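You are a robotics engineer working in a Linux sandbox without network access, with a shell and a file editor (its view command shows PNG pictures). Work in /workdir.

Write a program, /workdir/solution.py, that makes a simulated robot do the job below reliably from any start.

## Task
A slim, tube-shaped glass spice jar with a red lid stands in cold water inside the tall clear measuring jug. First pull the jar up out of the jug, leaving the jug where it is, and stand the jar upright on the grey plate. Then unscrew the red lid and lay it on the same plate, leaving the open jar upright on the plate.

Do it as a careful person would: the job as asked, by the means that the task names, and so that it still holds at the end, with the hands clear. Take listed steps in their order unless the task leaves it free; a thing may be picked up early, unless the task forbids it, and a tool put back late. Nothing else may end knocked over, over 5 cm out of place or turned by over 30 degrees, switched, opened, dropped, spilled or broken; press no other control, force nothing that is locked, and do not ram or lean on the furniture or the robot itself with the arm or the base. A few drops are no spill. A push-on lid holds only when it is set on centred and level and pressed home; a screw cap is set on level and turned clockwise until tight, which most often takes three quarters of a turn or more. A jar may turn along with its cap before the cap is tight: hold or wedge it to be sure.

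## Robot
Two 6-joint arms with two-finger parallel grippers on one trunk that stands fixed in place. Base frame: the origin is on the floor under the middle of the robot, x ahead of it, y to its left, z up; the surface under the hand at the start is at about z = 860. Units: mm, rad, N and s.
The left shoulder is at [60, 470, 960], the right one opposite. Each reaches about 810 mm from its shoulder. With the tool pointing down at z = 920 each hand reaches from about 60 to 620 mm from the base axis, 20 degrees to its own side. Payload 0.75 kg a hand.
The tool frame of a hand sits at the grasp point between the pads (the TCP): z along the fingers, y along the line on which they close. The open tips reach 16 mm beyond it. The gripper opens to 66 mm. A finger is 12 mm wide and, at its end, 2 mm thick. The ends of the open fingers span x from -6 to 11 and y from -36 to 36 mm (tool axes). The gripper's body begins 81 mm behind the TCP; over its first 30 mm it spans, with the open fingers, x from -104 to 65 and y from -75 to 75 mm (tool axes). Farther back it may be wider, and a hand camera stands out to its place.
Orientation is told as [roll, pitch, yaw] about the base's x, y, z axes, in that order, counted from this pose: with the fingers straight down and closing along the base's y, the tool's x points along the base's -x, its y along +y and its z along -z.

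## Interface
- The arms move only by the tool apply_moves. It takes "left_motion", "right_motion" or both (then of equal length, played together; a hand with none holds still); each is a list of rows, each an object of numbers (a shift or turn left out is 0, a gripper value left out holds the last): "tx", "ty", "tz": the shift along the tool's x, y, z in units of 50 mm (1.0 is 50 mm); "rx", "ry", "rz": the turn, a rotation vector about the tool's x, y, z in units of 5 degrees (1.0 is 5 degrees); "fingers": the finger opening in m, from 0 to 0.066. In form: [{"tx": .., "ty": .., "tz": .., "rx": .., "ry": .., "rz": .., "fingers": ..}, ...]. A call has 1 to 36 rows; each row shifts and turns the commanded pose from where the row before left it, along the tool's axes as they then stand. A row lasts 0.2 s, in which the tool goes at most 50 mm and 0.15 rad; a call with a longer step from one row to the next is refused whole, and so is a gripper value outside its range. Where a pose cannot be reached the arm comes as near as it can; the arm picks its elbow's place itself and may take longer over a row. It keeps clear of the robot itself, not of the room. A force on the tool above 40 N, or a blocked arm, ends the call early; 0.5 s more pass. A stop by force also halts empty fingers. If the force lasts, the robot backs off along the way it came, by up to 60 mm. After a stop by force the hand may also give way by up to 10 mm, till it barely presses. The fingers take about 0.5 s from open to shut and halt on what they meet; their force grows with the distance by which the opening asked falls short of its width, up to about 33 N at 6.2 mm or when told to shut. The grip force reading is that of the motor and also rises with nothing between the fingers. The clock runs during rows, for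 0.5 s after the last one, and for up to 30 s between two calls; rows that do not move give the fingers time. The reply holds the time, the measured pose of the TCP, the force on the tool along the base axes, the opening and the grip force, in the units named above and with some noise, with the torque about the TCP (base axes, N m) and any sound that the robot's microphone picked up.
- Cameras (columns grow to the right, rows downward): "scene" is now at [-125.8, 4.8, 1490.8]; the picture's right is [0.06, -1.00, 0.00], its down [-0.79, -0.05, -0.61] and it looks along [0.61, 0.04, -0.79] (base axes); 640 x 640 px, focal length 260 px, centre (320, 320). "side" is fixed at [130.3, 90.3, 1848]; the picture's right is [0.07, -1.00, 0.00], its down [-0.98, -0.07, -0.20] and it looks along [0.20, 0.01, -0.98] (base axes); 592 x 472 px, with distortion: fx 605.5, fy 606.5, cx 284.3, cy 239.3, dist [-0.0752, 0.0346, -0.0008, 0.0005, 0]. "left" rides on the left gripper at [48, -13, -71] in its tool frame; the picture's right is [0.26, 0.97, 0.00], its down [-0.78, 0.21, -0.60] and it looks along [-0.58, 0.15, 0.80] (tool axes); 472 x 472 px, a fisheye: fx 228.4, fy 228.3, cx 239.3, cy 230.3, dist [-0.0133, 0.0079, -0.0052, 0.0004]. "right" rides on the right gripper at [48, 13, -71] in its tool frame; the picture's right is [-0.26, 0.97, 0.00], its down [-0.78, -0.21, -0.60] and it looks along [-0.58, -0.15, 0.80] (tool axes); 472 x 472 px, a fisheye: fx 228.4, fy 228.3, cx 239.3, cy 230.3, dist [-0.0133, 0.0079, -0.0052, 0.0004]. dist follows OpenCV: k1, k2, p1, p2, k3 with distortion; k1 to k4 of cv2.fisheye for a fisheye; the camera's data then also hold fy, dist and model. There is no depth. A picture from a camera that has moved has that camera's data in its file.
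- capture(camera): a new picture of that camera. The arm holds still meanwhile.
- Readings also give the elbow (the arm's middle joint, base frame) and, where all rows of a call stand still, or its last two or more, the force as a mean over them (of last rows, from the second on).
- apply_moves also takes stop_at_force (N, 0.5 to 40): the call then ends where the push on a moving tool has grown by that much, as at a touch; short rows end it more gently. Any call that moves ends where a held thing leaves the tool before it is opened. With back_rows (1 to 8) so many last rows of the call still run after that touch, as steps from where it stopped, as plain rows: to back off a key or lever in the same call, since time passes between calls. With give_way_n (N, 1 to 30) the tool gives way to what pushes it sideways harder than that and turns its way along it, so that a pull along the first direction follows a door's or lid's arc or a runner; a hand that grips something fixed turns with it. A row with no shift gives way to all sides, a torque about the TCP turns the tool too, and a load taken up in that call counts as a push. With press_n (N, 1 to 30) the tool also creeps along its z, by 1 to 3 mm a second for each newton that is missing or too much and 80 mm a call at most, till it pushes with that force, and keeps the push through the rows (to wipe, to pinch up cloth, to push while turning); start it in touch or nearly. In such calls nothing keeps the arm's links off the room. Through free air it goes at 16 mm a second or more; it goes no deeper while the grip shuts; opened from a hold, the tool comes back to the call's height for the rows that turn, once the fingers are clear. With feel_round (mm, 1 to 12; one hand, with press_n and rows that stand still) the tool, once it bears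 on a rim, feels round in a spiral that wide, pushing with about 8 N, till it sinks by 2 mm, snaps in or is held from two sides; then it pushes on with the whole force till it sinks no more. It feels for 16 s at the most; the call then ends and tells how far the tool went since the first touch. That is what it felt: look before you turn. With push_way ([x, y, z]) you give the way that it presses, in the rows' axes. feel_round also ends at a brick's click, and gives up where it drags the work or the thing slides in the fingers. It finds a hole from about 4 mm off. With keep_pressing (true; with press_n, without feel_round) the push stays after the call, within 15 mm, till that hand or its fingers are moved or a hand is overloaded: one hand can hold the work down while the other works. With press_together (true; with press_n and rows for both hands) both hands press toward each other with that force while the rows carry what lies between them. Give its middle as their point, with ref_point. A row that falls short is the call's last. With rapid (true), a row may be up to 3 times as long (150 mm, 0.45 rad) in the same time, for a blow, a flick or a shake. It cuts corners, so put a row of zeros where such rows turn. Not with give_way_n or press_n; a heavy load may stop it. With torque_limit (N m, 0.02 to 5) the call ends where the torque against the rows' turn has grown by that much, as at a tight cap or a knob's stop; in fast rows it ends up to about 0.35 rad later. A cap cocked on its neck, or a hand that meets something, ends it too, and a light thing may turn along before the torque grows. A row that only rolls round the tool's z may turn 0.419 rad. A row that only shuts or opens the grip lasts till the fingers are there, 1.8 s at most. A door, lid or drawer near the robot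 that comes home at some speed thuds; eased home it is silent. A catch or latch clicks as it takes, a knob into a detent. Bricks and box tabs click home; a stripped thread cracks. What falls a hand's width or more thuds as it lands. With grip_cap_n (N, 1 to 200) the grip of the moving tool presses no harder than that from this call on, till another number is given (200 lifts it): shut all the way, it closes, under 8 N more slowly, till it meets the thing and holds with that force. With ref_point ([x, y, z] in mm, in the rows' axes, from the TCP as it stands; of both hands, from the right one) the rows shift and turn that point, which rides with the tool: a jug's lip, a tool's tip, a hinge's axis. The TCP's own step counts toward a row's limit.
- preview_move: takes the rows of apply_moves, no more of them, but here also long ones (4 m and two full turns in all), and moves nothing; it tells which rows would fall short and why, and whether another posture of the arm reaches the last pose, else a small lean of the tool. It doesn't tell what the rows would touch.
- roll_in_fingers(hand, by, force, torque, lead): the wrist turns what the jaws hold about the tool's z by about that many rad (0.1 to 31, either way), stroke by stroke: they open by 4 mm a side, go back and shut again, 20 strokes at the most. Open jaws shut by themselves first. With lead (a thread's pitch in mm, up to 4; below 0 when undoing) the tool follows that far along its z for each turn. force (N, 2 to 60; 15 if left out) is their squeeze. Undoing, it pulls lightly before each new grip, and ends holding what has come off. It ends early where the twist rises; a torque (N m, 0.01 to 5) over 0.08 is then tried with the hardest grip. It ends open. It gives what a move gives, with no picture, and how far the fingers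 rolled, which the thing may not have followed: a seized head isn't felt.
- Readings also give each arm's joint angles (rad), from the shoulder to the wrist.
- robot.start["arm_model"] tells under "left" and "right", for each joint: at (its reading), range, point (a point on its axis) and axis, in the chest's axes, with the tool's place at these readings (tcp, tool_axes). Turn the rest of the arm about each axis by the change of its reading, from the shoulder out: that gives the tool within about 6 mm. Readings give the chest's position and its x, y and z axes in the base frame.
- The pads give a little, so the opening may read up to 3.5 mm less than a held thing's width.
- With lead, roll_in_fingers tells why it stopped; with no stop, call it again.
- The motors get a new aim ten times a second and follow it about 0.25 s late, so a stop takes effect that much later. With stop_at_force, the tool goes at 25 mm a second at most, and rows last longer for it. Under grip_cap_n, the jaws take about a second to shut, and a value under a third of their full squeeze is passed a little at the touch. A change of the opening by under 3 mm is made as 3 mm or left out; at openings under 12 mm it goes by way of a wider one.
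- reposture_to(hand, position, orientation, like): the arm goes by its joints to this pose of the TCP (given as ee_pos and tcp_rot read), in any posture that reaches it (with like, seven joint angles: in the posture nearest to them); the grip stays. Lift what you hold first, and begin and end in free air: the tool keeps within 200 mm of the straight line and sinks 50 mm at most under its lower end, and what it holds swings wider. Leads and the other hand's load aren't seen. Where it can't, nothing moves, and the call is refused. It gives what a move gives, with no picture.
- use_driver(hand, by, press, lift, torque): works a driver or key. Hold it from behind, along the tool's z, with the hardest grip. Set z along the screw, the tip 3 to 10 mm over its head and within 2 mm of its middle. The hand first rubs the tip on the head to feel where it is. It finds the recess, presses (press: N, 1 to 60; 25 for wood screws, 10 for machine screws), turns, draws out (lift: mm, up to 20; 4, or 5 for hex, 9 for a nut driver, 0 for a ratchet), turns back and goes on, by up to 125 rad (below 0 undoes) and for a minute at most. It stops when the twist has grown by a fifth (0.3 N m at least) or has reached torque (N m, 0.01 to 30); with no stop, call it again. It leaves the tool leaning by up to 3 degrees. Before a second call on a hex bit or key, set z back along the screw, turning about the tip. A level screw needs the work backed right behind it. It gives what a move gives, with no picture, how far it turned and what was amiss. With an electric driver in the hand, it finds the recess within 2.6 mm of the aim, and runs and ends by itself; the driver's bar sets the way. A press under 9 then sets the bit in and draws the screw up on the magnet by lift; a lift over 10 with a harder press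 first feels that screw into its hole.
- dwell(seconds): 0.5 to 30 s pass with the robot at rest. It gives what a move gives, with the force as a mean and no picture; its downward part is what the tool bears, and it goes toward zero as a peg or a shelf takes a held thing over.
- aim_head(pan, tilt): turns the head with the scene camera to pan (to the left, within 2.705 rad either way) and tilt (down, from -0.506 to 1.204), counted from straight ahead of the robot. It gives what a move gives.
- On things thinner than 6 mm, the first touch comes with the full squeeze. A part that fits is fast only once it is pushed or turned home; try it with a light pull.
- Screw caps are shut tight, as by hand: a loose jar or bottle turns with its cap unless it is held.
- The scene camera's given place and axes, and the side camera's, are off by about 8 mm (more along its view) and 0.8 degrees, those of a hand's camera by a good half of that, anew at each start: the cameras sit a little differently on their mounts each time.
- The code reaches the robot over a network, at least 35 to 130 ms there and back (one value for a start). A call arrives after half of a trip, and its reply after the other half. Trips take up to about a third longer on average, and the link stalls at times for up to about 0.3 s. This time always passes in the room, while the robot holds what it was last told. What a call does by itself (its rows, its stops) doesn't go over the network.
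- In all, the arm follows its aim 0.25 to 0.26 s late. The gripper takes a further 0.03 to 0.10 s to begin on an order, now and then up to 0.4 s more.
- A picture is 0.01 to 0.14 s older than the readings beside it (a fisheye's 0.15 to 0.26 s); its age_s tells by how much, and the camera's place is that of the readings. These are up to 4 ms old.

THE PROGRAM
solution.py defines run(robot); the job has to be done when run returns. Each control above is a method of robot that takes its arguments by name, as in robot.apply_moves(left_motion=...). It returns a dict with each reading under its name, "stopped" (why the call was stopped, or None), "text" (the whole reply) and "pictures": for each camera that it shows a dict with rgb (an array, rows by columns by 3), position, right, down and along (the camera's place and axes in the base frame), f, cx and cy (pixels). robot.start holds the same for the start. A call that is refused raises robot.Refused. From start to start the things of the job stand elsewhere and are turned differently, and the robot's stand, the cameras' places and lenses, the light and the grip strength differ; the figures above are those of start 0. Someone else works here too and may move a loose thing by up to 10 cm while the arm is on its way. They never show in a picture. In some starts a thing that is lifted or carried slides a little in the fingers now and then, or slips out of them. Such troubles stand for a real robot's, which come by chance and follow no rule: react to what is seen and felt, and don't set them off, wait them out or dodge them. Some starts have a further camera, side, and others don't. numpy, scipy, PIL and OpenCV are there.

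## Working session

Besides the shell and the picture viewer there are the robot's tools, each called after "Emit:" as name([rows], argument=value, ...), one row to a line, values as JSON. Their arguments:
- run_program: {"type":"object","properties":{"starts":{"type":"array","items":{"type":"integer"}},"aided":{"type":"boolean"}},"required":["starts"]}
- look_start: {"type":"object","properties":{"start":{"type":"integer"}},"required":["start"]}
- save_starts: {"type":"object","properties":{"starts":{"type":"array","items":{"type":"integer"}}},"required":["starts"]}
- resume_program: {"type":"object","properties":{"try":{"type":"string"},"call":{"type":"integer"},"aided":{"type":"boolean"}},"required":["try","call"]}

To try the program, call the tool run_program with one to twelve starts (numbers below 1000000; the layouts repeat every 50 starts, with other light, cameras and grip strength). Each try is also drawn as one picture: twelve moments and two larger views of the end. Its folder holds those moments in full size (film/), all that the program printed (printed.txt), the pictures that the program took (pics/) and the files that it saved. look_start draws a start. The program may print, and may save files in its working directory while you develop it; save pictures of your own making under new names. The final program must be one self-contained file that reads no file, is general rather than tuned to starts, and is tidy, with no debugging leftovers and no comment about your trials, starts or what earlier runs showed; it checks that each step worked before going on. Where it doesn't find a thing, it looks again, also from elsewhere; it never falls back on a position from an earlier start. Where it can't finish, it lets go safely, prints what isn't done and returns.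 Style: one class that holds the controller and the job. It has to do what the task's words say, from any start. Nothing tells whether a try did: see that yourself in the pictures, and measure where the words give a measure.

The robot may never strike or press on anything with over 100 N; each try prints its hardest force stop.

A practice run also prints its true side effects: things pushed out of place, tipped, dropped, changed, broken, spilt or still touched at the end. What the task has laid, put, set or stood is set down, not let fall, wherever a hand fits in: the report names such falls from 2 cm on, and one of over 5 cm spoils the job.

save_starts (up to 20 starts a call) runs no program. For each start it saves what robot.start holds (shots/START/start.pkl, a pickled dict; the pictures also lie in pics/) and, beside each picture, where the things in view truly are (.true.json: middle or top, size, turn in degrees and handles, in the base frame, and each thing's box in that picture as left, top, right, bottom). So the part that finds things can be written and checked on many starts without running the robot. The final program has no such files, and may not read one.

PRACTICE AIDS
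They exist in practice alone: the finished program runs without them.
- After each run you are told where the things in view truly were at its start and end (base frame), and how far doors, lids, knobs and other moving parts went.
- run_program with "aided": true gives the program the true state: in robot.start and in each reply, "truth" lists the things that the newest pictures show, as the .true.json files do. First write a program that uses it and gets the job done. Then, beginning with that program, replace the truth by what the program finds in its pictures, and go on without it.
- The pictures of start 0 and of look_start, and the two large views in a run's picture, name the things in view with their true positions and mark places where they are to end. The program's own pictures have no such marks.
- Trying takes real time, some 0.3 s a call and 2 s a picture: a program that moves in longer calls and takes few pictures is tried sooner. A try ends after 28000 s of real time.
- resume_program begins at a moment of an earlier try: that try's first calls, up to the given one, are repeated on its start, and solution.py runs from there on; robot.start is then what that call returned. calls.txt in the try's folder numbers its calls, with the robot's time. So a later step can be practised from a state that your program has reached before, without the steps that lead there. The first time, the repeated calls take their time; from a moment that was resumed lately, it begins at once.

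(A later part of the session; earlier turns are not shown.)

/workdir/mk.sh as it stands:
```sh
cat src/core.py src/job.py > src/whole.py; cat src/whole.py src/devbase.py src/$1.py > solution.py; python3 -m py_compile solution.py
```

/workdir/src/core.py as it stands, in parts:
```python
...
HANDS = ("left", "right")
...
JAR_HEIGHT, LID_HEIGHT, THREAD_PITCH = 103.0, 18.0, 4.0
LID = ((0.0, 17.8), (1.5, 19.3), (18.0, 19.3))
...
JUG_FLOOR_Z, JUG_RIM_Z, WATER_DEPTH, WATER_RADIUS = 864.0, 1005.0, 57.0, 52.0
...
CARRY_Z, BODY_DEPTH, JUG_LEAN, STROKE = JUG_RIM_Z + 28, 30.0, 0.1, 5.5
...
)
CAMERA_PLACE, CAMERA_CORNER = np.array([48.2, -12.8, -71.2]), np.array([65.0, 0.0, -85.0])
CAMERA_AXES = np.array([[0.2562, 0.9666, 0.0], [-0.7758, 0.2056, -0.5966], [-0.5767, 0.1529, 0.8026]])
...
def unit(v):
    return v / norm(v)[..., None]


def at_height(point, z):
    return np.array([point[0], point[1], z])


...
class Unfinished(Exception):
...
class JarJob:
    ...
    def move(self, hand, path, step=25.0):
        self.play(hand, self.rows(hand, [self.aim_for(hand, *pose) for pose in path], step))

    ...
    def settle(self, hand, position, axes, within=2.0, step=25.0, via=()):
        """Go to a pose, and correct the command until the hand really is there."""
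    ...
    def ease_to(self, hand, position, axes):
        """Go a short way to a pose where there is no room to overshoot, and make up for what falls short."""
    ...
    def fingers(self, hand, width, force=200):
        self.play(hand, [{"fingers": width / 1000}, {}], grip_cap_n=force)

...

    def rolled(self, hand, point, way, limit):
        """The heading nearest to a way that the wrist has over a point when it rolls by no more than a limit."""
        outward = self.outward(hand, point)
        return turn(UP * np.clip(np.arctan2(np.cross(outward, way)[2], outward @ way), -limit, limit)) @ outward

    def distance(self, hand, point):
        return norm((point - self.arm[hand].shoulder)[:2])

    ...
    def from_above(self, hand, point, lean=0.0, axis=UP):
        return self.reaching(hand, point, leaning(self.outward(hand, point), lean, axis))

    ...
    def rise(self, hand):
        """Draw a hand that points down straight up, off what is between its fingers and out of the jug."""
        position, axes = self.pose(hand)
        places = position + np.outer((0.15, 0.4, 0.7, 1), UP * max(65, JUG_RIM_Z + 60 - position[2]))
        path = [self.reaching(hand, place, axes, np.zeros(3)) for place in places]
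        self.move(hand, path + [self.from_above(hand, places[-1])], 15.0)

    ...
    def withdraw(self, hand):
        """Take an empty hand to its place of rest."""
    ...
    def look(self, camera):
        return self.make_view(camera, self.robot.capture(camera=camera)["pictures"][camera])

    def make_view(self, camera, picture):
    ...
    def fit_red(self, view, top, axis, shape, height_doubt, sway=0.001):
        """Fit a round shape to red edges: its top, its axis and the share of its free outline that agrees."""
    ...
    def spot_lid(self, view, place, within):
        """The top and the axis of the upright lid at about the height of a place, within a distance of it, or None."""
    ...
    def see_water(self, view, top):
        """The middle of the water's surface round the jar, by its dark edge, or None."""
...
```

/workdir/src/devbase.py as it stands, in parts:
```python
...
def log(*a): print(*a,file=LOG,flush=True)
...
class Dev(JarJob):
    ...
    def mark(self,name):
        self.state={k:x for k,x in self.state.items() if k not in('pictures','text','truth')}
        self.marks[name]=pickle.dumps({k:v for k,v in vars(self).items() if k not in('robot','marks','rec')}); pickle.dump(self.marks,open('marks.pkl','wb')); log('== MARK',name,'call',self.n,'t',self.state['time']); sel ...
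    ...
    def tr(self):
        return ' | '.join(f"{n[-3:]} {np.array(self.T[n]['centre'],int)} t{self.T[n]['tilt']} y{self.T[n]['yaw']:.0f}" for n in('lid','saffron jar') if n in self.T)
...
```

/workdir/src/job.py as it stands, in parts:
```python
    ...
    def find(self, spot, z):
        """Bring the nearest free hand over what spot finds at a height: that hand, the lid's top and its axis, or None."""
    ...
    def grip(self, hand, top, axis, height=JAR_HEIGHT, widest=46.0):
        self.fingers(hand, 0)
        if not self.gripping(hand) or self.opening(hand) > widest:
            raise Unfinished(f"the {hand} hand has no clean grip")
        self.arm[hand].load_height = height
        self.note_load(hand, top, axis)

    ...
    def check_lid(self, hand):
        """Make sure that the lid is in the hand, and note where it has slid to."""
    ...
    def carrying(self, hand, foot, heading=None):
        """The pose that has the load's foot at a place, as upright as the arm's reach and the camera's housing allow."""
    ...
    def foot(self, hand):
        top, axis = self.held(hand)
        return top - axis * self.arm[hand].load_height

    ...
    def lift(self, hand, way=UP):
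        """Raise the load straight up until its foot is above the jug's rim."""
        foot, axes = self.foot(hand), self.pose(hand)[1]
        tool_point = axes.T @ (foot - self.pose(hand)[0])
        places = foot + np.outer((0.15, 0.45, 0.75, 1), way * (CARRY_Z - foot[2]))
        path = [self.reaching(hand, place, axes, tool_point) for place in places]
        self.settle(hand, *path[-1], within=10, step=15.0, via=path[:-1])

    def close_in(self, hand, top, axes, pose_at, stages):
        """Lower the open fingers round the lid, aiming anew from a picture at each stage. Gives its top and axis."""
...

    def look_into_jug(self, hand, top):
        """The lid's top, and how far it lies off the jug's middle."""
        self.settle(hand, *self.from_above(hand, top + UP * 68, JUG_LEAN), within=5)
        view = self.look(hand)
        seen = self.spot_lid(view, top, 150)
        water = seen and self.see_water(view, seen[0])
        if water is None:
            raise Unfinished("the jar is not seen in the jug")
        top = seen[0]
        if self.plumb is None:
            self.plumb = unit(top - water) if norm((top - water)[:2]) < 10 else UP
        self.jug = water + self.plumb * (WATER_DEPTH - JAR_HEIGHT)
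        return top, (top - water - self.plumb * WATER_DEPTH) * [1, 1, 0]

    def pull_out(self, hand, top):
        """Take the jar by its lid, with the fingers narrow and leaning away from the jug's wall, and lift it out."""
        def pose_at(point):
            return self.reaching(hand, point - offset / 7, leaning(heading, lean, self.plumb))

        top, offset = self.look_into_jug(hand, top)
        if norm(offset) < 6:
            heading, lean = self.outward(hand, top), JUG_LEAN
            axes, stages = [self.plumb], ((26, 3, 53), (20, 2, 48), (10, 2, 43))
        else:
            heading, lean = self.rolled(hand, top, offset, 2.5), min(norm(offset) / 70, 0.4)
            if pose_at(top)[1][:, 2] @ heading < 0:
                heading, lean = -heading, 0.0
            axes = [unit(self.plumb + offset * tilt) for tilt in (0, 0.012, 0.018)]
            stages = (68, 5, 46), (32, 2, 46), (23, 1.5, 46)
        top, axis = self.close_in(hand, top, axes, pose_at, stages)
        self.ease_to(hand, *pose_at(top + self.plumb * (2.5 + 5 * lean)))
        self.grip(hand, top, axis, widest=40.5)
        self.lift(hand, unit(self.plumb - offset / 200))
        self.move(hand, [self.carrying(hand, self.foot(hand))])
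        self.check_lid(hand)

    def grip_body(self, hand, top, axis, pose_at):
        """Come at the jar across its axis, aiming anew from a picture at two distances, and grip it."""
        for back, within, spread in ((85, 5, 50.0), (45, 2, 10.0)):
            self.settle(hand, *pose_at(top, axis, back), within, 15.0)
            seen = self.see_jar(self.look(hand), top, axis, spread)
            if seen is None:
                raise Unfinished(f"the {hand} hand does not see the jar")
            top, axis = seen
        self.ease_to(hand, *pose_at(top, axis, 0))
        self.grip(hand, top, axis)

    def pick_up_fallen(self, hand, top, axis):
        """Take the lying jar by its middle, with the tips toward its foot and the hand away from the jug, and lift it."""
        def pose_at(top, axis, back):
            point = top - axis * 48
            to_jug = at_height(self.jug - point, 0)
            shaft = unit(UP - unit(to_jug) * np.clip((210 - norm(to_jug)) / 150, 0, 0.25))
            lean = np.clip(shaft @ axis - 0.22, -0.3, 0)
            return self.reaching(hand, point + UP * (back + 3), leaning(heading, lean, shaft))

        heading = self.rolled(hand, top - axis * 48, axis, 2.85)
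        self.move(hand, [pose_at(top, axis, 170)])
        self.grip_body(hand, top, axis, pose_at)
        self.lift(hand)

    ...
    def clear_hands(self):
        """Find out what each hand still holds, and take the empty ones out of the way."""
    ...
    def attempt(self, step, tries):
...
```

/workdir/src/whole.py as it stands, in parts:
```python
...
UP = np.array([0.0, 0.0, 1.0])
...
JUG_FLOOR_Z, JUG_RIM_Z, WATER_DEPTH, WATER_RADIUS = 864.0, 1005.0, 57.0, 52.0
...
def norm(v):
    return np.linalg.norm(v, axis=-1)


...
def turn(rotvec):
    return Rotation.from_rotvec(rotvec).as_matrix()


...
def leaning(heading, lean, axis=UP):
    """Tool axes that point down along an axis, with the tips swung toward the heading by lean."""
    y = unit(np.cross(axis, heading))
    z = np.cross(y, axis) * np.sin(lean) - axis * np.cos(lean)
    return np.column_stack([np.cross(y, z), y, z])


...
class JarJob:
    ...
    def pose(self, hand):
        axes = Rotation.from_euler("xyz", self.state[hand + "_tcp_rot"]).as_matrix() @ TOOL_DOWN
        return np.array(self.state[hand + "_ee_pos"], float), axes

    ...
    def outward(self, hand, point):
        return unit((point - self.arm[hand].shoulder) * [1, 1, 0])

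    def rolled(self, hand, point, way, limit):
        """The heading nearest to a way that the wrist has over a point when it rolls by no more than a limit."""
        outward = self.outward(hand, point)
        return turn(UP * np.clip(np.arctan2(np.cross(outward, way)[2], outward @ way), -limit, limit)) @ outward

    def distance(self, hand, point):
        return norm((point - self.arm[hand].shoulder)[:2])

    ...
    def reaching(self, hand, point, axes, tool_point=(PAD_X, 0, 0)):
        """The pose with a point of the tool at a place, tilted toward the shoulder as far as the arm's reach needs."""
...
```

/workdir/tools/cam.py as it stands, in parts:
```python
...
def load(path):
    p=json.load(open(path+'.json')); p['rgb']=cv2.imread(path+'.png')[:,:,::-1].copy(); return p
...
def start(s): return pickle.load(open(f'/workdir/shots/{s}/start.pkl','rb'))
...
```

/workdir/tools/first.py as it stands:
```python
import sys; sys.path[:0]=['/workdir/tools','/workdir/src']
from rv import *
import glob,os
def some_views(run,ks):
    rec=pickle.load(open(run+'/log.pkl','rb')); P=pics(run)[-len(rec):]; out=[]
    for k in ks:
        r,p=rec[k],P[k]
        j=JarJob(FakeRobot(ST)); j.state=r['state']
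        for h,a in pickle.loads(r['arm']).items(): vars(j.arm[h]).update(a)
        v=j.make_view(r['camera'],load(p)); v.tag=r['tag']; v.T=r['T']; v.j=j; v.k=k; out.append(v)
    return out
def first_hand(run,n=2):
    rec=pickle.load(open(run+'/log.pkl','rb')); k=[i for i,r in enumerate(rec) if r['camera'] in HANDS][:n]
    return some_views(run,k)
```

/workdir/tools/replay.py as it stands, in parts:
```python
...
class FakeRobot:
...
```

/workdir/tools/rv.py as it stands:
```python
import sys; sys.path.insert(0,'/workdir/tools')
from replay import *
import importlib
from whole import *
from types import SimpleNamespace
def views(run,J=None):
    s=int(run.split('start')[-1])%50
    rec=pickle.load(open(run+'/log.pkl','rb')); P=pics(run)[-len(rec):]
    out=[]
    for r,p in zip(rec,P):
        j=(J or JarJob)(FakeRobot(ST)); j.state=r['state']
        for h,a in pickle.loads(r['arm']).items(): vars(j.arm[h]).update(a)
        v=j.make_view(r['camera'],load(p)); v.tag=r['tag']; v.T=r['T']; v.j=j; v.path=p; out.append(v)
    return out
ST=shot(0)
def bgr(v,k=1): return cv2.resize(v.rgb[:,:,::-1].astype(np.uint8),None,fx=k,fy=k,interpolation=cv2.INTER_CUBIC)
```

```bash
cd /workdir && cat tools/clear.py | head -70; for d in runs/0[23]*_start*; do n=$(grep -c "water" $d/log.txt 2>/dev/null); if [ "${n:-0}" -gt 1 ]; then echo "$d | $(grep water $d/log.txt | tr -s ' ' | tr '\n' ' ') | $(grep 'MOVED meas' $d/log.txt | head -1 | cut -c23-46) -> $(grep 'MOVED meas' $d/log.txt | tail -1 | cut -c46-90)"; fi; done
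```

```text
import numpy as np
from scipy.spatial import cKDTree
from scipy.spatial.transform import Rotation
def box(x,y,z,d=3):
    g=[np.linspace(a,b,max(2,int(abs(b-a)/d)+1)) for a,b in (x,y,z)]
    P=np.stack(np.meshgrid(*g),-1).reshape(-1,3)
    m=np.zeros(len(P),bool)
    for k,(a,b) in enumerate((x,y,z)): m|=(P[:,k]==a)|(P[:,k]==b)
    return P[m]
def hand(op):
    h=op/2; parts={}
    parts['tip']=np.vstack([box((-3,10),(s*h,s*(h+7)),(0,16)) for s in(1,-1)])
    parts['blade']=np.vstack([box((-14,18),(s*(h+2),s*(h+18)),(-31,0)) for s in(1,-1)])
    parts['knuckle']=np.vstack([box((-24,29),(s*(h+5),s*(h+27)),(-66,-31)) for s in(1,-1)])
    parts['rail']=box((-22,22),(-75,75),(-95,-66))
    parts['fish']=box((22,65),(-30,30),(-95,-66))
    parts['dummy']=box((-111,-63),(-21,21),(-133,-96))
    parts['arm']=box((-63,35),(-30,30),(-150,-95))
    return parts
def leaning(out,lean):
    UP=np.array([0,0,1.]); z=out*np.sin(lean)-UP*np.cos(lean); y=np.cross(UP,out); return np.column_stack([np.cross(y,z),y,z])
def clearance(pitch,h,yaw,lean,tcp_top=4):
    A=hand(39); B=hand(66)
    Ra=leaning(np.array([-np.cos(yaw),np.sin(yaw),0]),lean); Rb=leaning(np.array([1.,0,0]),np.pi/2-pitch)
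    best=(1e9,)
    TB={k:cKDTree(v@Rb.T+[0,0,h]-Rb[:,0]*3.6) for k,v in B.items()}
    for ka,a in A.items():
        P=a@Ra.T+[0,0,103+tcp_top]-Ra[:,0]*3.6
        for kb,t in TB.items():
            d=t.query(P)[0].min()
            if d<best[0]: best=(round(d),ka,kb)
    low=min((v@Rb.T)[:,2].min() for v in B.values())+h
    return best,round(low)
if __name__=='__main__':
  for lean in (0,.15):
    for pitch,h in ((0,30),(10,60),(15,55),(15,62),(22,48),(22,55),(30,40)):
        print(lean,pitch,h,[ (y,*clearance(np.radians(pitch),h,np.radians(y),lean)[0]) for y in (0,30,45,60,135)],'low',clearance(np.radians(pitch),h,0,lean)[1])
runs/024_start566 |  water [ 6. 28.5 -57. ]  water [ -9. -7.5 -57. ]  water [ -3. 1.5 -57. ]  |  [149.0, 64.0, 895.0] [4 -> [400.0, 135.0, 932.0] 4.0
runs/025_start2 |  water [ 1.5 0. -57. ]  water [ 21. -27. -57.]  water [ -1.5 1.5 -57. ]  water [ 16.5 9. -57. ]  water [ 4.5 1.5 -57. ]  water [-13.5 19.5 -57. ]  water [ 1.5 3. -57. ]  water [-24. -15. -57.]  |  [505.0, 214.0, 932.0] [ -> [512.0, 209.0, 932.0] 2.0
runs/025_start39 |  water [ 0. 0. -57.]  water [-28.5 -13.5 -57. ]  water [ 6. 1.5 -57. ]  water [ 0. 1.5 -57. ]  water [ 16.5 21. -57. ]  water [ 3. 6. -57.]  water [ 3. 0. -57.]  water [-19.5 15. -57. ]  water [ -9. 7.5 -57. ]  water [ -3. 0. -57.]  water None  water [-22.5 -7.5 -57. ]  water [ -7.5 -3. -57. ]  water [ -3. -1.5 -57. ]  |  [455.0, 44.0, 932.0] [4 -> 427.0, 58.0, 933.0] -27.0
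runs/026_start17 |  water [ 1.5 1.5 -57. ]  water [ 4.5 -28.5 -57. ]  water [ -1.5 1.5 -57. ]  water [ 28.5 0. -57. ]  water [ -3. 3. -57.]  water [ -4.5 24. -57. ]  water [ 1.5 6. -57. ]  water [-31.5 3. -57. ]  water None  water None  |  [504.0, 250.0, 933.0] [ -> [510.0, 248.0, 933.0] -8.0
runs/026_start2 |  water [ 1.5 0. -57. ]  water [ 19.5 4.5 -57. ]  water [ 1.5 1.5 -57. ]  water [ 0. -31.5 -57. ]  water None  water [ 15. -33. -57.]  |  [505.0, 214.0, 933.0] [ -> [506.0, 210.0, 932.0] 11.0
runs/026_start21 |  water [ -3. -3. -57.]  water [-10.5 -10.5 -57. ]  water [ 0. 0. -57.]  water [ 31.5 -3. -57. ]  water [ -3. 0. -57.]  water [ 0. 24. -57.]  water [ 1.5 1.5 -57. ]  water [ 1.5 -1.5 -57. ]  water [-36. 9. -57.]  water [ 6. -7.5 -57. ]  water [ 0. -3. -57.]  |  [405.0, 82.0, 932.0] [4 -> 341.0, 82.0, 932.0] -11.0
runs/026_start8 |  water [ 3. 7.5 -57. ]  water None  water None  |  [455.0, 59.0, 932.0] [4 -> 457.0, 83.0, 932.0] 0.0
runs/027_start1 |  water [ 0. -3. -57.]  water [ -3. 9. -57.]  |  -> 
runs/027_start17 |  water [ 1.5 1.5 -57. ]  water [ 10.5 -19.5 -57. ]  |  [505.0, 250.0, 932.0] [ -> [505.0, 256.0, 932.0] 2.0
runs/027_start2 |  water [ 1.5 0. -57. ]  water [-16.5 18. -57. ]  |  [505.0, 213.0, 933.0] [ -> [505.0, 213.0, 932.0] 1.0
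runs/027_start21 |  water [ -4.5 -1.5 -57. ]  water [-25.5 1.5 -57. ]  water [-25.5 -3. -57. ]  |  [405.0, 82.0, 932.0] [4 -> 396.0, 79.0, 933.0] 15.0
runs/027_start3 |  water [ 1.5 -1.5 -57. ]  water [ 4.5 -10.5 -57. ]  water [-16.5 -10.5 -57. ]  |  [453.0, 66.0, 932.0] [4 -> 443.0, 64.0, 932.0] -11.0
runs/027_start8 |  water [ 3. 6. -57.]  water [-25.5 19.5 -57. ]  |  [455.0, 59.0, 932.0] [4 -> 457.0, 60.0, 933.0] 0.0
runs/028_start10 |  water [ 1.5 -1.5 -57. ]  water [ 10.5 -19.5 -57. ]  |  [455.0, 191.0, 933.0] [ -> [454.0, 192.0, 932.0] -1.0
runs/028_start17 |  water [ 1.5 1.5 -57. ]  water [ 10.5 -21. -57. ]  |  [505.0, 250.0, 932.0] [ -> [505.0, 256.0, 933.0] 3.0
runs/028_start21 |  water [ -4.5 -3. -57. ]  water [-12. 21. -57.]  |  [405.0, 82.0, 932.0] [4 -> 404.0, 77.0, 933.0] -1.0
runs/028_start3 |  water [ 1.5 -1.5 -57. ]  water [ 3. -10.5 -57. ]  |  [454.0, 66.0, 932.0] [4 -> 453.0, 65.0, 933.0] -2.0
runs/028_start5 |  water [ -1.5 3. -57. ]  water [-19.5 19.5 -57. ]  |  [423.0, 100.0, 932.0] [ -> [424.0, 97.0, 932.0] 1.0
runs/028_start7 |  water [ -1.5 1.5 -57. ]  water [-18. -15. -57.]  |  [454.0, 187.0, 933.0] [ -> [456.0, 188.0, 933.0] -1.0
runs/029_start10 |  water [ 1.5 -1.5 -57. ]  water [ 9. -16.5 -57. ]  |  [455.0, 191.0, 933.0] [ -> [453.0, 194.0, 932.0] -2.0
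runs/029_start17 |  water [ 1.5 1.5 -57. ]  water [ 10.5 -21. -57. ]  |  [505.0, 250.0, 932.0] [ -> [505.0, 255.0, 932.0] 2.0
runs/029_start22 |  water [ 0. 1.5 -57. ]  water [ 19.5 16.5 -57. ]  |  [426.0, 149.0, 933.0] [ -> [423.0, 148.0, 933.0] 2.0
runs/029_start3 |  water [ 1.5 -1.5 -57. ]  water [ 3. -7.5 -57. ]  |  [455.0, 66.0, 932.0] [4 -> 453.0, 66.0, 933.0] -2.0
runs/029_start39 |  water [ 0. 0. -57.]  water [-31.5 0. -57. ]  |  [455.0, 44.0, 932.0] [4 -> 452.0, 48.0, 932.0] 3.0
runs/030_start10133 |  water [ 0. -3. -57.]  water [ 4.5 0. -57. ]  |  -> 
runs/030_start12237 |  water [ -4.5 -3. -57. ]  water [ 0. 1.5 -57. ]  water [ 0. -33. -57.]  |  [368.0, 150.0, 933.0] [ -> [366.0, 154.0, 932.0] -1.0
runs/030_start8720 |  water [ -1.5 0. -57. ]  water [ -3. 1.5 -57. ]  |  -> 
runs/032_start31 |  water [ -6. 0. -57.]  water [ 6. -9. -57.]  |  -> 
runs/036_start2326 |  water [ 1.5 1.5 -57. ]  water [ 6. 4.5 -57. ]  |  -> 
runs/037_start3808 |  water [ 1.5 6. -57. ]  water [ 28.5 4.5 -57. ]  |  [454.0, 60.0, 932.0] [4 -> 450.0, 78.0, 932.0] 9.0
```

```bash
cd /workdir && grep -h -o '"name": "measuring jug"[^}]*' shots/8/pics/*scene*.true.json | head -2; python3 -c "
import json,glob
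for f in glob.glob('shots/8/pics/*scene*.true.json'):
    d=json.load(open(f)); print([t for t in d if 'jug' in t['name']])
"; cat > tools/t_opt.py <<'E'
import sys; sys.path[:0]=['/workdir/tools','/workdir/src']
from first import *
np.set_printoptions(suppress=True,precision=0,linewidth=200)
j=JarJob(FakeRobot(ST)); h='left'
edges=[((-1.2,.2,16),(-23.5,6.3,-46)),((8.4,2.4,16),(14.8,15.4,-15)),((14.8,15.4,-15),(20,22,-30)),((21,27,-31),(29,27,-40)),((29,27,-40),(29,27,-50)),((21,27,-31),(-24,27,-46)),((-24,27,-46),(-24,5,-46))]
F=np.vstack([np.linspace(a,b,12) for a,b in edges])+[0,23,0]; F=np.vstack([F,F*[1,-1,1]])
def pen(pose,jug):
    P=pose[0]+F@pose[1].T; r=norm((P-jug)[:,:2])-52; d=JUG_RIM_Z-P[:,2]
    return np.minimum(r,d).max()
def H0(top,offset):
    pose_at=lambda p:j.reaching(h,p-offset/7,leaning(heading,lean))
    heading,lean=j.rolled(h,top,offset,2.5),min(norm(offset)/70,0.4)
    if pose_at(top)[1][:,2]@heading<0: heading,lean=-heading,0.
    return pose_at(top+UP*(2.5+5*lean))
def OPT(top,offset,jug):
    best=None
    for roll in np.arange(-2.8,2.81,0.1):
        heading=turn(UP*roll)@j.outward(h,top)
        for lean in (0,.1,.2,.3,.4):
            p=j.reaching(h,top+UP*(2.5+5*lean)-offset/7,leaning(heading,lean)); c=pen(p,jug)
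            if best is None or c<best[0]: best=(c,roll,lean,np.degrees(p[1][2,1]))
    return best
if __name__=='__main__':
  for jug in ((390,243),(440,150),(440,60),(490,117)):
    jug=np.array([*jug,0.]); print('jug',jug,j.distance(h,jug))
    for a in range(-180,180,30):
        offset=turn(UP*np.radians(a))@j.outward(h,jug)*29; top=jug+offset+UP*967; p=H0(top,offset)
        print('  %4d H0 %5.1f side tilt %3.0f | opt %5.1f roll %4.1f lean %.1f side %3.0f'%(a,pen(p,jug),np.degrees(p[1][2,1]),*OPT(top,offset,jug)))
E
time python3 tools/t_opt.py
```

```text
"name": "measuring jug", "centre": [455.0, 59.0, 932.0], "size": [173.0, 120.0, 145.0], "yaw": 0.0, "tilt": 0, "foot_top_z": [860.0, 1005.0], "handles": [[535.0, 59.0, 940.0]], "box": [216, 222, 260, 285]
jug [390. 243.   0.] 400.453505416047
  -180 H0  11.7 side tilt   0 | opt   5.2 roll  2.8 lean 0.0 side   0
  -150 H0   2.4 side tilt   0 | opt  -0.1 roll -2.6 lean 0.3 side   0
  -120 H0   0.7 side tilt   0 | opt   0.1 roll -2.0 lean 0.3 side   0
   -90 H0   0.7 side tilt   0 | opt  -0.5 roll -1.5 lean 0.3 side   0
   -60 H0   0.7 side tilt   0 | opt  -0.2 roll -1.0 lean 0.3 side   0
   -30 H0   0.7 side tilt   0 | opt  -0.3 roll -0.5 lean 0.3 side   0
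     0 H0   0.7 side tilt   0 | opt  -0.5 roll  0.0 lean 0.3 side   0
    30 H0   0.7 side tilt   0 | opt  -0.3 roll  0.5 lean 0.3 side   0
    60 H0   0.7 side tilt   0 | opt  -0.2 roll  1.0 lean 0.3 side   0
    90 H0   0.7 side tilt   0 | opt  -0.5 roll  1.5 lean 0.3 side   0
   120 H0   0.7 side tilt   0 | opt   0.1 roll  2.0 lean 0.3 side   0
   150 H0   2.4 side tilt   0 | opt  -0.1 roll  2.6 lean 0.3 side   0
jug [440. 150.   0.] 496.7132069917207
  -180 H0  11.7 side tilt   0 | opt   5.2 roll  2.8 lean 0.0 side   0
  -150 H0   2.7 side tilt   1 | opt  -0.2 roll -2.6 lean 0.3 side   0
  -120 H0   0.7 side tilt   0 | opt   0.5 roll -2.0 lean 0.3 side   0
   -90 H0   0.7 side tilt   0 | opt  -0.2 roll -1.5 lean 0.3 side   0
   -60 H0   0.7 side tilt   0 | opt  -0.5 roll -1.0 lean 0.3 side   0
   -30 H0   0.7 side tilt   0 | opt  -0.4 roll -0.5 lean 0.3 side   0
     0 H0   0.7 side tilt   0 | opt  -0.5 roll  0.0 lean 0.3 side   0
    30 H0   0.7 side tilt   0 | opt  -0.4 roll  0.5 lean 0.3 side   0
    60 H0   0.7 side tilt   0 | opt  -0.5 roll  1.0 lean 0.3 side   0
    90 H0   0.7 side tilt   0 | opt  -0.2 roll  1.5 lean 0.3 side   0
   120 H0   0.7 side tilt   0 | opt   0.5 roll  2.0 lean 0.3 side   0
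   150 H0   2.7 side tilt  -1 | opt  -0.2 roll  2.6 lean 0.3 side   0
jug [440.  60.   0.] 558.9490227203192
  -180 H0  15.4 side tilt  11 | opt   5.4 roll  2.8 lean 0.0 side  -0
  -150 H0   8.6 side tilt  12 | opt   2.1 roll -2.8 lean 0.3 side   6
  -120 H0   7.9 side tilt  14 | opt   1.7 roll -2.5 lean 0.2 side   8
   -90 H0   5.3 side tilt   8 | opt   1.7 roll -2.2 lean 0.2 side  12
   -60 H0   1.0 side tilt   0 | opt   0.3 roll -1.6 lean 0.2 side  12
   -30 H0   0.7 side tilt   0 | opt  -0.3 roll -0.5 lean 0.3 side   0
     0 H0   0.7 side tilt   0 | opt  -0.5 roll  0.0 lean 0.3 side   0
    30 H0   0.7 side tilt   0 | opt  -0.3 roll  0.5 lean 0.3 side  -0
    60 H0   1.0 side tilt  -0 | opt   0.3 roll  1.6 lean 0.2 side -12
    90 H0   5.3 side tilt  -8 | opt   1.7 roll  2.2 lean 0.2 side -12
   120 H0   7.9 side tilt -14 | opt   1.7 roll  2.5 lean 0.2 side  -8
   150 H0   8.6 side tilt -12 | opt   2.1 roll  2.8 lean 0.3 side  -6
jug [490. 117.   0.] 556.2580426384862
  -180 H0  15.3 side tilt  11 | opt   5.2 roll  2.8 lean 0.0 side   0
  -150 H0   8.4 side tilt  12 | opt   1.8 roll -2.6 lean 0.0 side   0
  -120 H0   7.7 side tilt  14 | opt   1.6 roll -2.6 lean 0.3 side   9
   -90 H0   5.0 side tilt   7 | opt   1.3 roll -2.2 lean 0.2 side  11
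   -60 H0   0.7 side tilt   0 | opt   0.1 roll -1.1 lean 0.3 side   4
   -30 H0   0.7 side tilt   0 | opt  -0.5 roll -0.5 lean 0.3 side   0
     0 H0   0.7 side tilt   0 | opt  -0.5 roll  0.0 lean 0.3 side   0
    30 H0   0.7 side tilt   0 | opt  -0.5 roll  0.5 lean 0.3 side   0
    60 H0   0.7 side tilt   0 | opt   0.1 roll  1.1 lean 0.3 side  -4
    90 H0   5.0 side tilt  -7 | opt   1.3 roll  2.2 lean 0.2 side -11
   120 H0   7.7 side tilt -14 | opt   1.6 roll  2.6 lean 0.3 side  -9
   150 H0   8.4 side tilt -12 | opt   1.8 roll  2.6 lean 0.0 side  -0Traceback (most recent call last):
  File "<string>", line 4, in <module>
    d=json.load(open(f)); print([t for t in d if 'jug' in t['name']])
                                                          ~^^^^^^^^
TypeError: string indices must be integers, not 'str'

real	0m4.231s
user	0m3.923s
sys	0m0.154s
```

```bash
cd /workdir && cp src/core.py src/core_v7.py && cp src/job.py src/job_v7.py && ls src/exp*.py && tail -32 runs/029_start39/solution.py | cut -c1-240
```

```text
src/exp1.py
src/exp10.py
src/exp11.py
src/exp12.py
src/exp13.py
src/exp14.py
src/exp2.py
src/exp3.py
src/exp4.py
src/exp5.py
src/exp6.py
src/exp7.py
src/exp8.py
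src/exp9.py
            except Exception as e:
                log('UNFINISHED',step.__name__,repr(e),' < '.join(fr.name for fr in traceback.extract_tb(e.__traceback__)[::-1])); raise
        f.__name__=step.__name__
        return super().attempt(step if step.__name__=='clear_hands' else f,tries)
def stages(robot,names,resume=None):
    j=Dev(robot,resume); go=not resume
    for n in names:
        go=go or n==resume[1]
        try:
            if go: j.mark(n); getattr(j,n)()
        except Exception as e: log('UNFINISHED',repr(e),traceback.format_exc()[-600:]); print('UNFINISHED',n,repr(e)); return j
    j.mark('end'); return j
def make_state(j,ang,kind):
    hand,top=j.find_lid(967.); top,_=j.look_into_jug(hand,top); c=top.copy()
    h=turn(UP*np.clip(ang,-2.5,2.5))@j.outward(hand,top)
    def pp(point,lean): return j.reaching(hand,point-h*14*lean,leaning(h,lean,j.plumb))
    log('angle',np.degrees(ang),kind)
    j.fingers(hand,45); top,_=j.close_in(hand,top,[UP],lambda p:pp(p,.1),[(55,3,45),(28,2,45)]); j.ease_to(hand,*pp(top+UP*6,.1)); j.fingers(hand,0)
    if kind=='lean':
        g=c-h*10; j.move(hand,[pp(top+UP*18,.1),pp(g+UP*18,.1),pp(g+UP*5,.1)],5.); j.fingers(hand,45); j.fingers(hand,0,4)
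        j.move(hand,[pp(c+h*35+UP*9,.3)],4.)
    else:
        g=c+h*kind; j.move(hand,[pp(top+UP*18,.1),pp(g+UP*18,.1),pp(g+UP*5,.1)],5.)
    j.fingers(hand,45); j.rise(hand); j.fingers(hand,66); j.withdraw(hand); j.jug=None
def run(robot):
    j=Dev(robot)
    for hand in HANDS: j.make_view(hand,robot.start["pictures"][hand])
    j.clear_hands()
    rng=np.random.default_rng(int(abs(robot.start['right_ee_pos'][0]*100)))
    j.mark('make'); make_state(j,rng.uniform(-np.pi,np.pi),['lean','lean',25,12][rng.integers(4)]); log('MADE',j.tr(),j.T['measuring jug']['centre'],j.T['measuring jug']['yaw'])
    j.attempt(j.stand_jar,3)
    j.mark('end')
```

```bash
cd /workdir && python3 - <<'E'
c=open('src/core.py').read(); j=open('src/job.py').read()
def rep(s,a,b,n=1):
    assert s.count(a)==n,(a,s.count(a)); return s.replace(a,b)
a=c.index("    def rolled("); b=c.index("    def distance(")
c=c[:a]+c[b:]
c=rep(c,"CAMERA_PLACE, CAMERA_CORNER =","FINGER_CORNERS = np.array([(21, 27, -31), (-20, 5.3, -35), (-1.2, 2.4, 16), (8.4, 2.4, 16)])\nCAMERA_PLACE, CAMERA_CORNER =")
j=rep(j,"        heading = self.rolled(hand, top - axis * 48, axis, 2.85)\n","""        outward = self.outward(hand, top - axis * 48)
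        heading = turn(UP * np.clip(np.arctan2(np.cross(outward, axis)[2], outward @ axis), -2.85, 2.85)) @ outward
""")
a=j.index("    def look_into_jug("); b=j.index("    def grip_body(")
j=j[:a]+'''    def look_into_jug(self, hand, top):
        """A view into the jug, the lid's top, and how far that lies off the jug's middle."""
        self.settle(hand, *self.from_above(hand, top + UP * 68, JUG_LEAN), within=5)
        view = self.look(hand)
        seen = self.spot_lid(view, top, 150)
        water = seen and self.see_water(view, seen[0])
        if water is None:
            raise Unfinished("the jar is not seen in the jug")
        top = seen[0]
        if self.plumb is None:
            self.plumb = unit(top - water) if norm((top - water)[:2]) < 10 else UP
        self.jug = water + self.plumb * (WATER_DEPTH - JAR_HEIGHT)
        return view, top, at_height(top - water - self.plumb * WATER_DEPTH, 0)

    def way_into_jug(self, hand, top, axis, offset):
        """The tool's axes with which the fingers keep square to the lid and as far as may be from the jug's wall."""
        def cost(tool):
            position, axes = self.reaching(hand, top, tool)
            spokes = position + corners @ axes.T - (top - offset)
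            return norm(np.cross(spokes, self.plumb)).max() + 25 * max(abs(axes[:, 1] @ axis) - 0.1, 0)

        corners = np.vstack([(FINGER_CORNERS + [0, 23, 0]) * [1, side, 1] for side in (-1, 1)])
        headings = [turn(UP * roll) @ self.outward(hand, top) for roll in np.linspace(-2.7, 2.7, 55)]
        return min((leaning(heading, lean, self.plumb) for heading in headings for lean in (0, 0.1, 0.2, 0.3)), key=cost)

    def pull_out(self, hand, top):
        """Take the jar by its lid, with the fingers narrow and clear of the jug's wall, and lift it out."""
        def pose_at(point):
            return self.reaching(hand, point - tool[:, 0] * (tool[:, 0] @ offset) / 7, tool)

        view, top, offset = self.look_into_jug(hand, top)
        if norm(offset) < 6:
            axes, stages = [self.plumb], ((26, 3, 53), (20, 2, 48), (10, 2, 43))
            tool = leaning(self.outward(hand, top), JUG_LEAN, self.plumb)
        else:
            axes = [unit(self.plumb + offset * tilt) for tilt in (0, 0.012, 0.018)]
            stages = (68, 5, 46), (32, 2, 46), (23, 1.5, 46)
            tool = self.way_into_jug(hand, top, max(axes, key=lambda a: self.fit_red(view, top, a, LID, 8)[2]), offset)
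        top, axis = self.close_in(hand, top, axes, pose_at, stages)
        self.ease_to(hand, *pose_at(top + self.plumb * (2.5 + 5 * abs(tool[:, 0] @ self.plumb))))
        self.grip(hand, top, axis, widest=40.5)
        self.lift(hand, unit(self.plumb - offset / 200))
        self.move(hand, [self.carrying(hand, self.foot(hand))])
        self.check_lid(hand)

'''+j[b:]
open('src/core.py','w').write(c); open('src/job.py','w').write(j)
E
cat > src/exp15.py <<'E'
def make_state(j,ang,kind):
    hand,top,_=j.find(j.spot_lid,967.); _,top,_=j.look_into_jug(hand,top); c=top.copy()
    h=turn(UP*np.clip(ang,-2.7,2.7))@j.outward(hand,top)
    def pp(point,lean): return j.reaching(hand,point-h*14*lean,leaning(h,lean,j.plumb))
    log('angle',np.degrees(ang),kind)
    j.fingers(hand,45); top,_=j.close_in(hand,top,[UP],lambda p:pp(p,.05),[(55,3,45),(28,2,45)]); j.ease_to(hand,*pp(top+UP*6,.05)); j.fingers(hand,0)
    if kind=='lean':
        g=c-h*10; j.move(hand,[pp(top+UP*18,.1),pp(g+UP*18,.1),pp(g+UP*5,.1)],5.); j.fingers(hand,45); j.fingers(hand,0,4)
        j.move(hand,[pp(c+h*35+UP*9,.2)],4.)
    else:
        g=c+h*kind; j.move(hand,[pp(top+UP*18,.05),pp(g+UP*18,.05),pp(g+UP*5,.05)],5.)
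    j.fingers(hand,45); j.rise(hand); j.fingers(hand,66); j.withdraw(hand); j.look('scene')
def run(robot):
    j=Dev(robot)
    for hand in HANDS: j.make_view(hand,robot.start["pictures"][hand])
    j.clear_hands()
    rng=np.random.default_rng(int(abs(robot.start['right_ee_pos'][0]*100)))
    j.mark('make')
    try: make_state(j,rng.uniform(1.3,np.pi)*rng.choice([-1,1]),['lean','lean',28,28][rng.integers(4)])
    except Unfinished as e: log('MAKE FAIL',e); j.clear_hands()
    log('MADE',j.tr(),j.T['measuring jug']['centre'],j.T['measuring jug']['yaw'])
    j.attempt(j.stand_jar,3); j.look('scene'); log('END',j.tr(),j.T['measuring jug']['centre'],j.T['measuring jug']['yaw'])
    j.mark('end')
E
sh mk.sh exp15; python3 - <<'E'
import sys; sys.path[:0]=['/workdir/tools','/workdir/src']
from t_opt import *
import time
j.plumb=UP
for jug in ((390,243),(440,60),(440,44)):
    jug=np.array([*jug,0.]); o=[]
    for a in range(-180,1,30):
      for tilt in (0,0.018):
        offset=turn(UP*np.radians(a))@j.outward(h,jug)*29; top=jug+offset+UP*967; t=time.time(); axis=unit(UP+offset*tilt); tool=j.way_into_jug(h,top,axis,offset); t=time.time()-t
        p=j.reaching(h,top+UP*(2.5+5*abs(tool[2,0]))-tool[:,0]*(tool[:,0]@offset)/7,tool); o.append('%d%s:%.0f/%.0f'%(a,'L' if tilt else 'u',pen(p,jug),np.degrees(p[1][:,1]@axis)))
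    print(*o,'%.2f'%t)
E
```

```text
-180u:10/0 -180L:10/-11 -150u:0/0 -150L:0/1 -120u:1/0 -120L:1/-1 -90u:-0/0 -90L:-0/0 -60u:0/0 -60L:0/0 -30u:0/0 -30L:0/0 0u:-0/0 0L:-0/0 0.02
-180u:7/-2 -180L:11/-5 -150u:4/7 -150L:3/8 -120u:5/12 -120L:9/5 -90u:4/11 -90L:6/7 -60u:1/5 -60L:1/7 -30u:-0/0 -30L:-0/0 0u:-0/-0 0L:-0/-0 0.09
-180u:8/1 -180L:9/6 -150u:5/6 -150L:5/9 -120u:8/14 -120L:11/8 -90u:6/16 -90L:7/9 -60u:3/7 -60L:3/9 -30u:1/5 -30L:1/1 0u:0/0 0L:0/0 0.10
```

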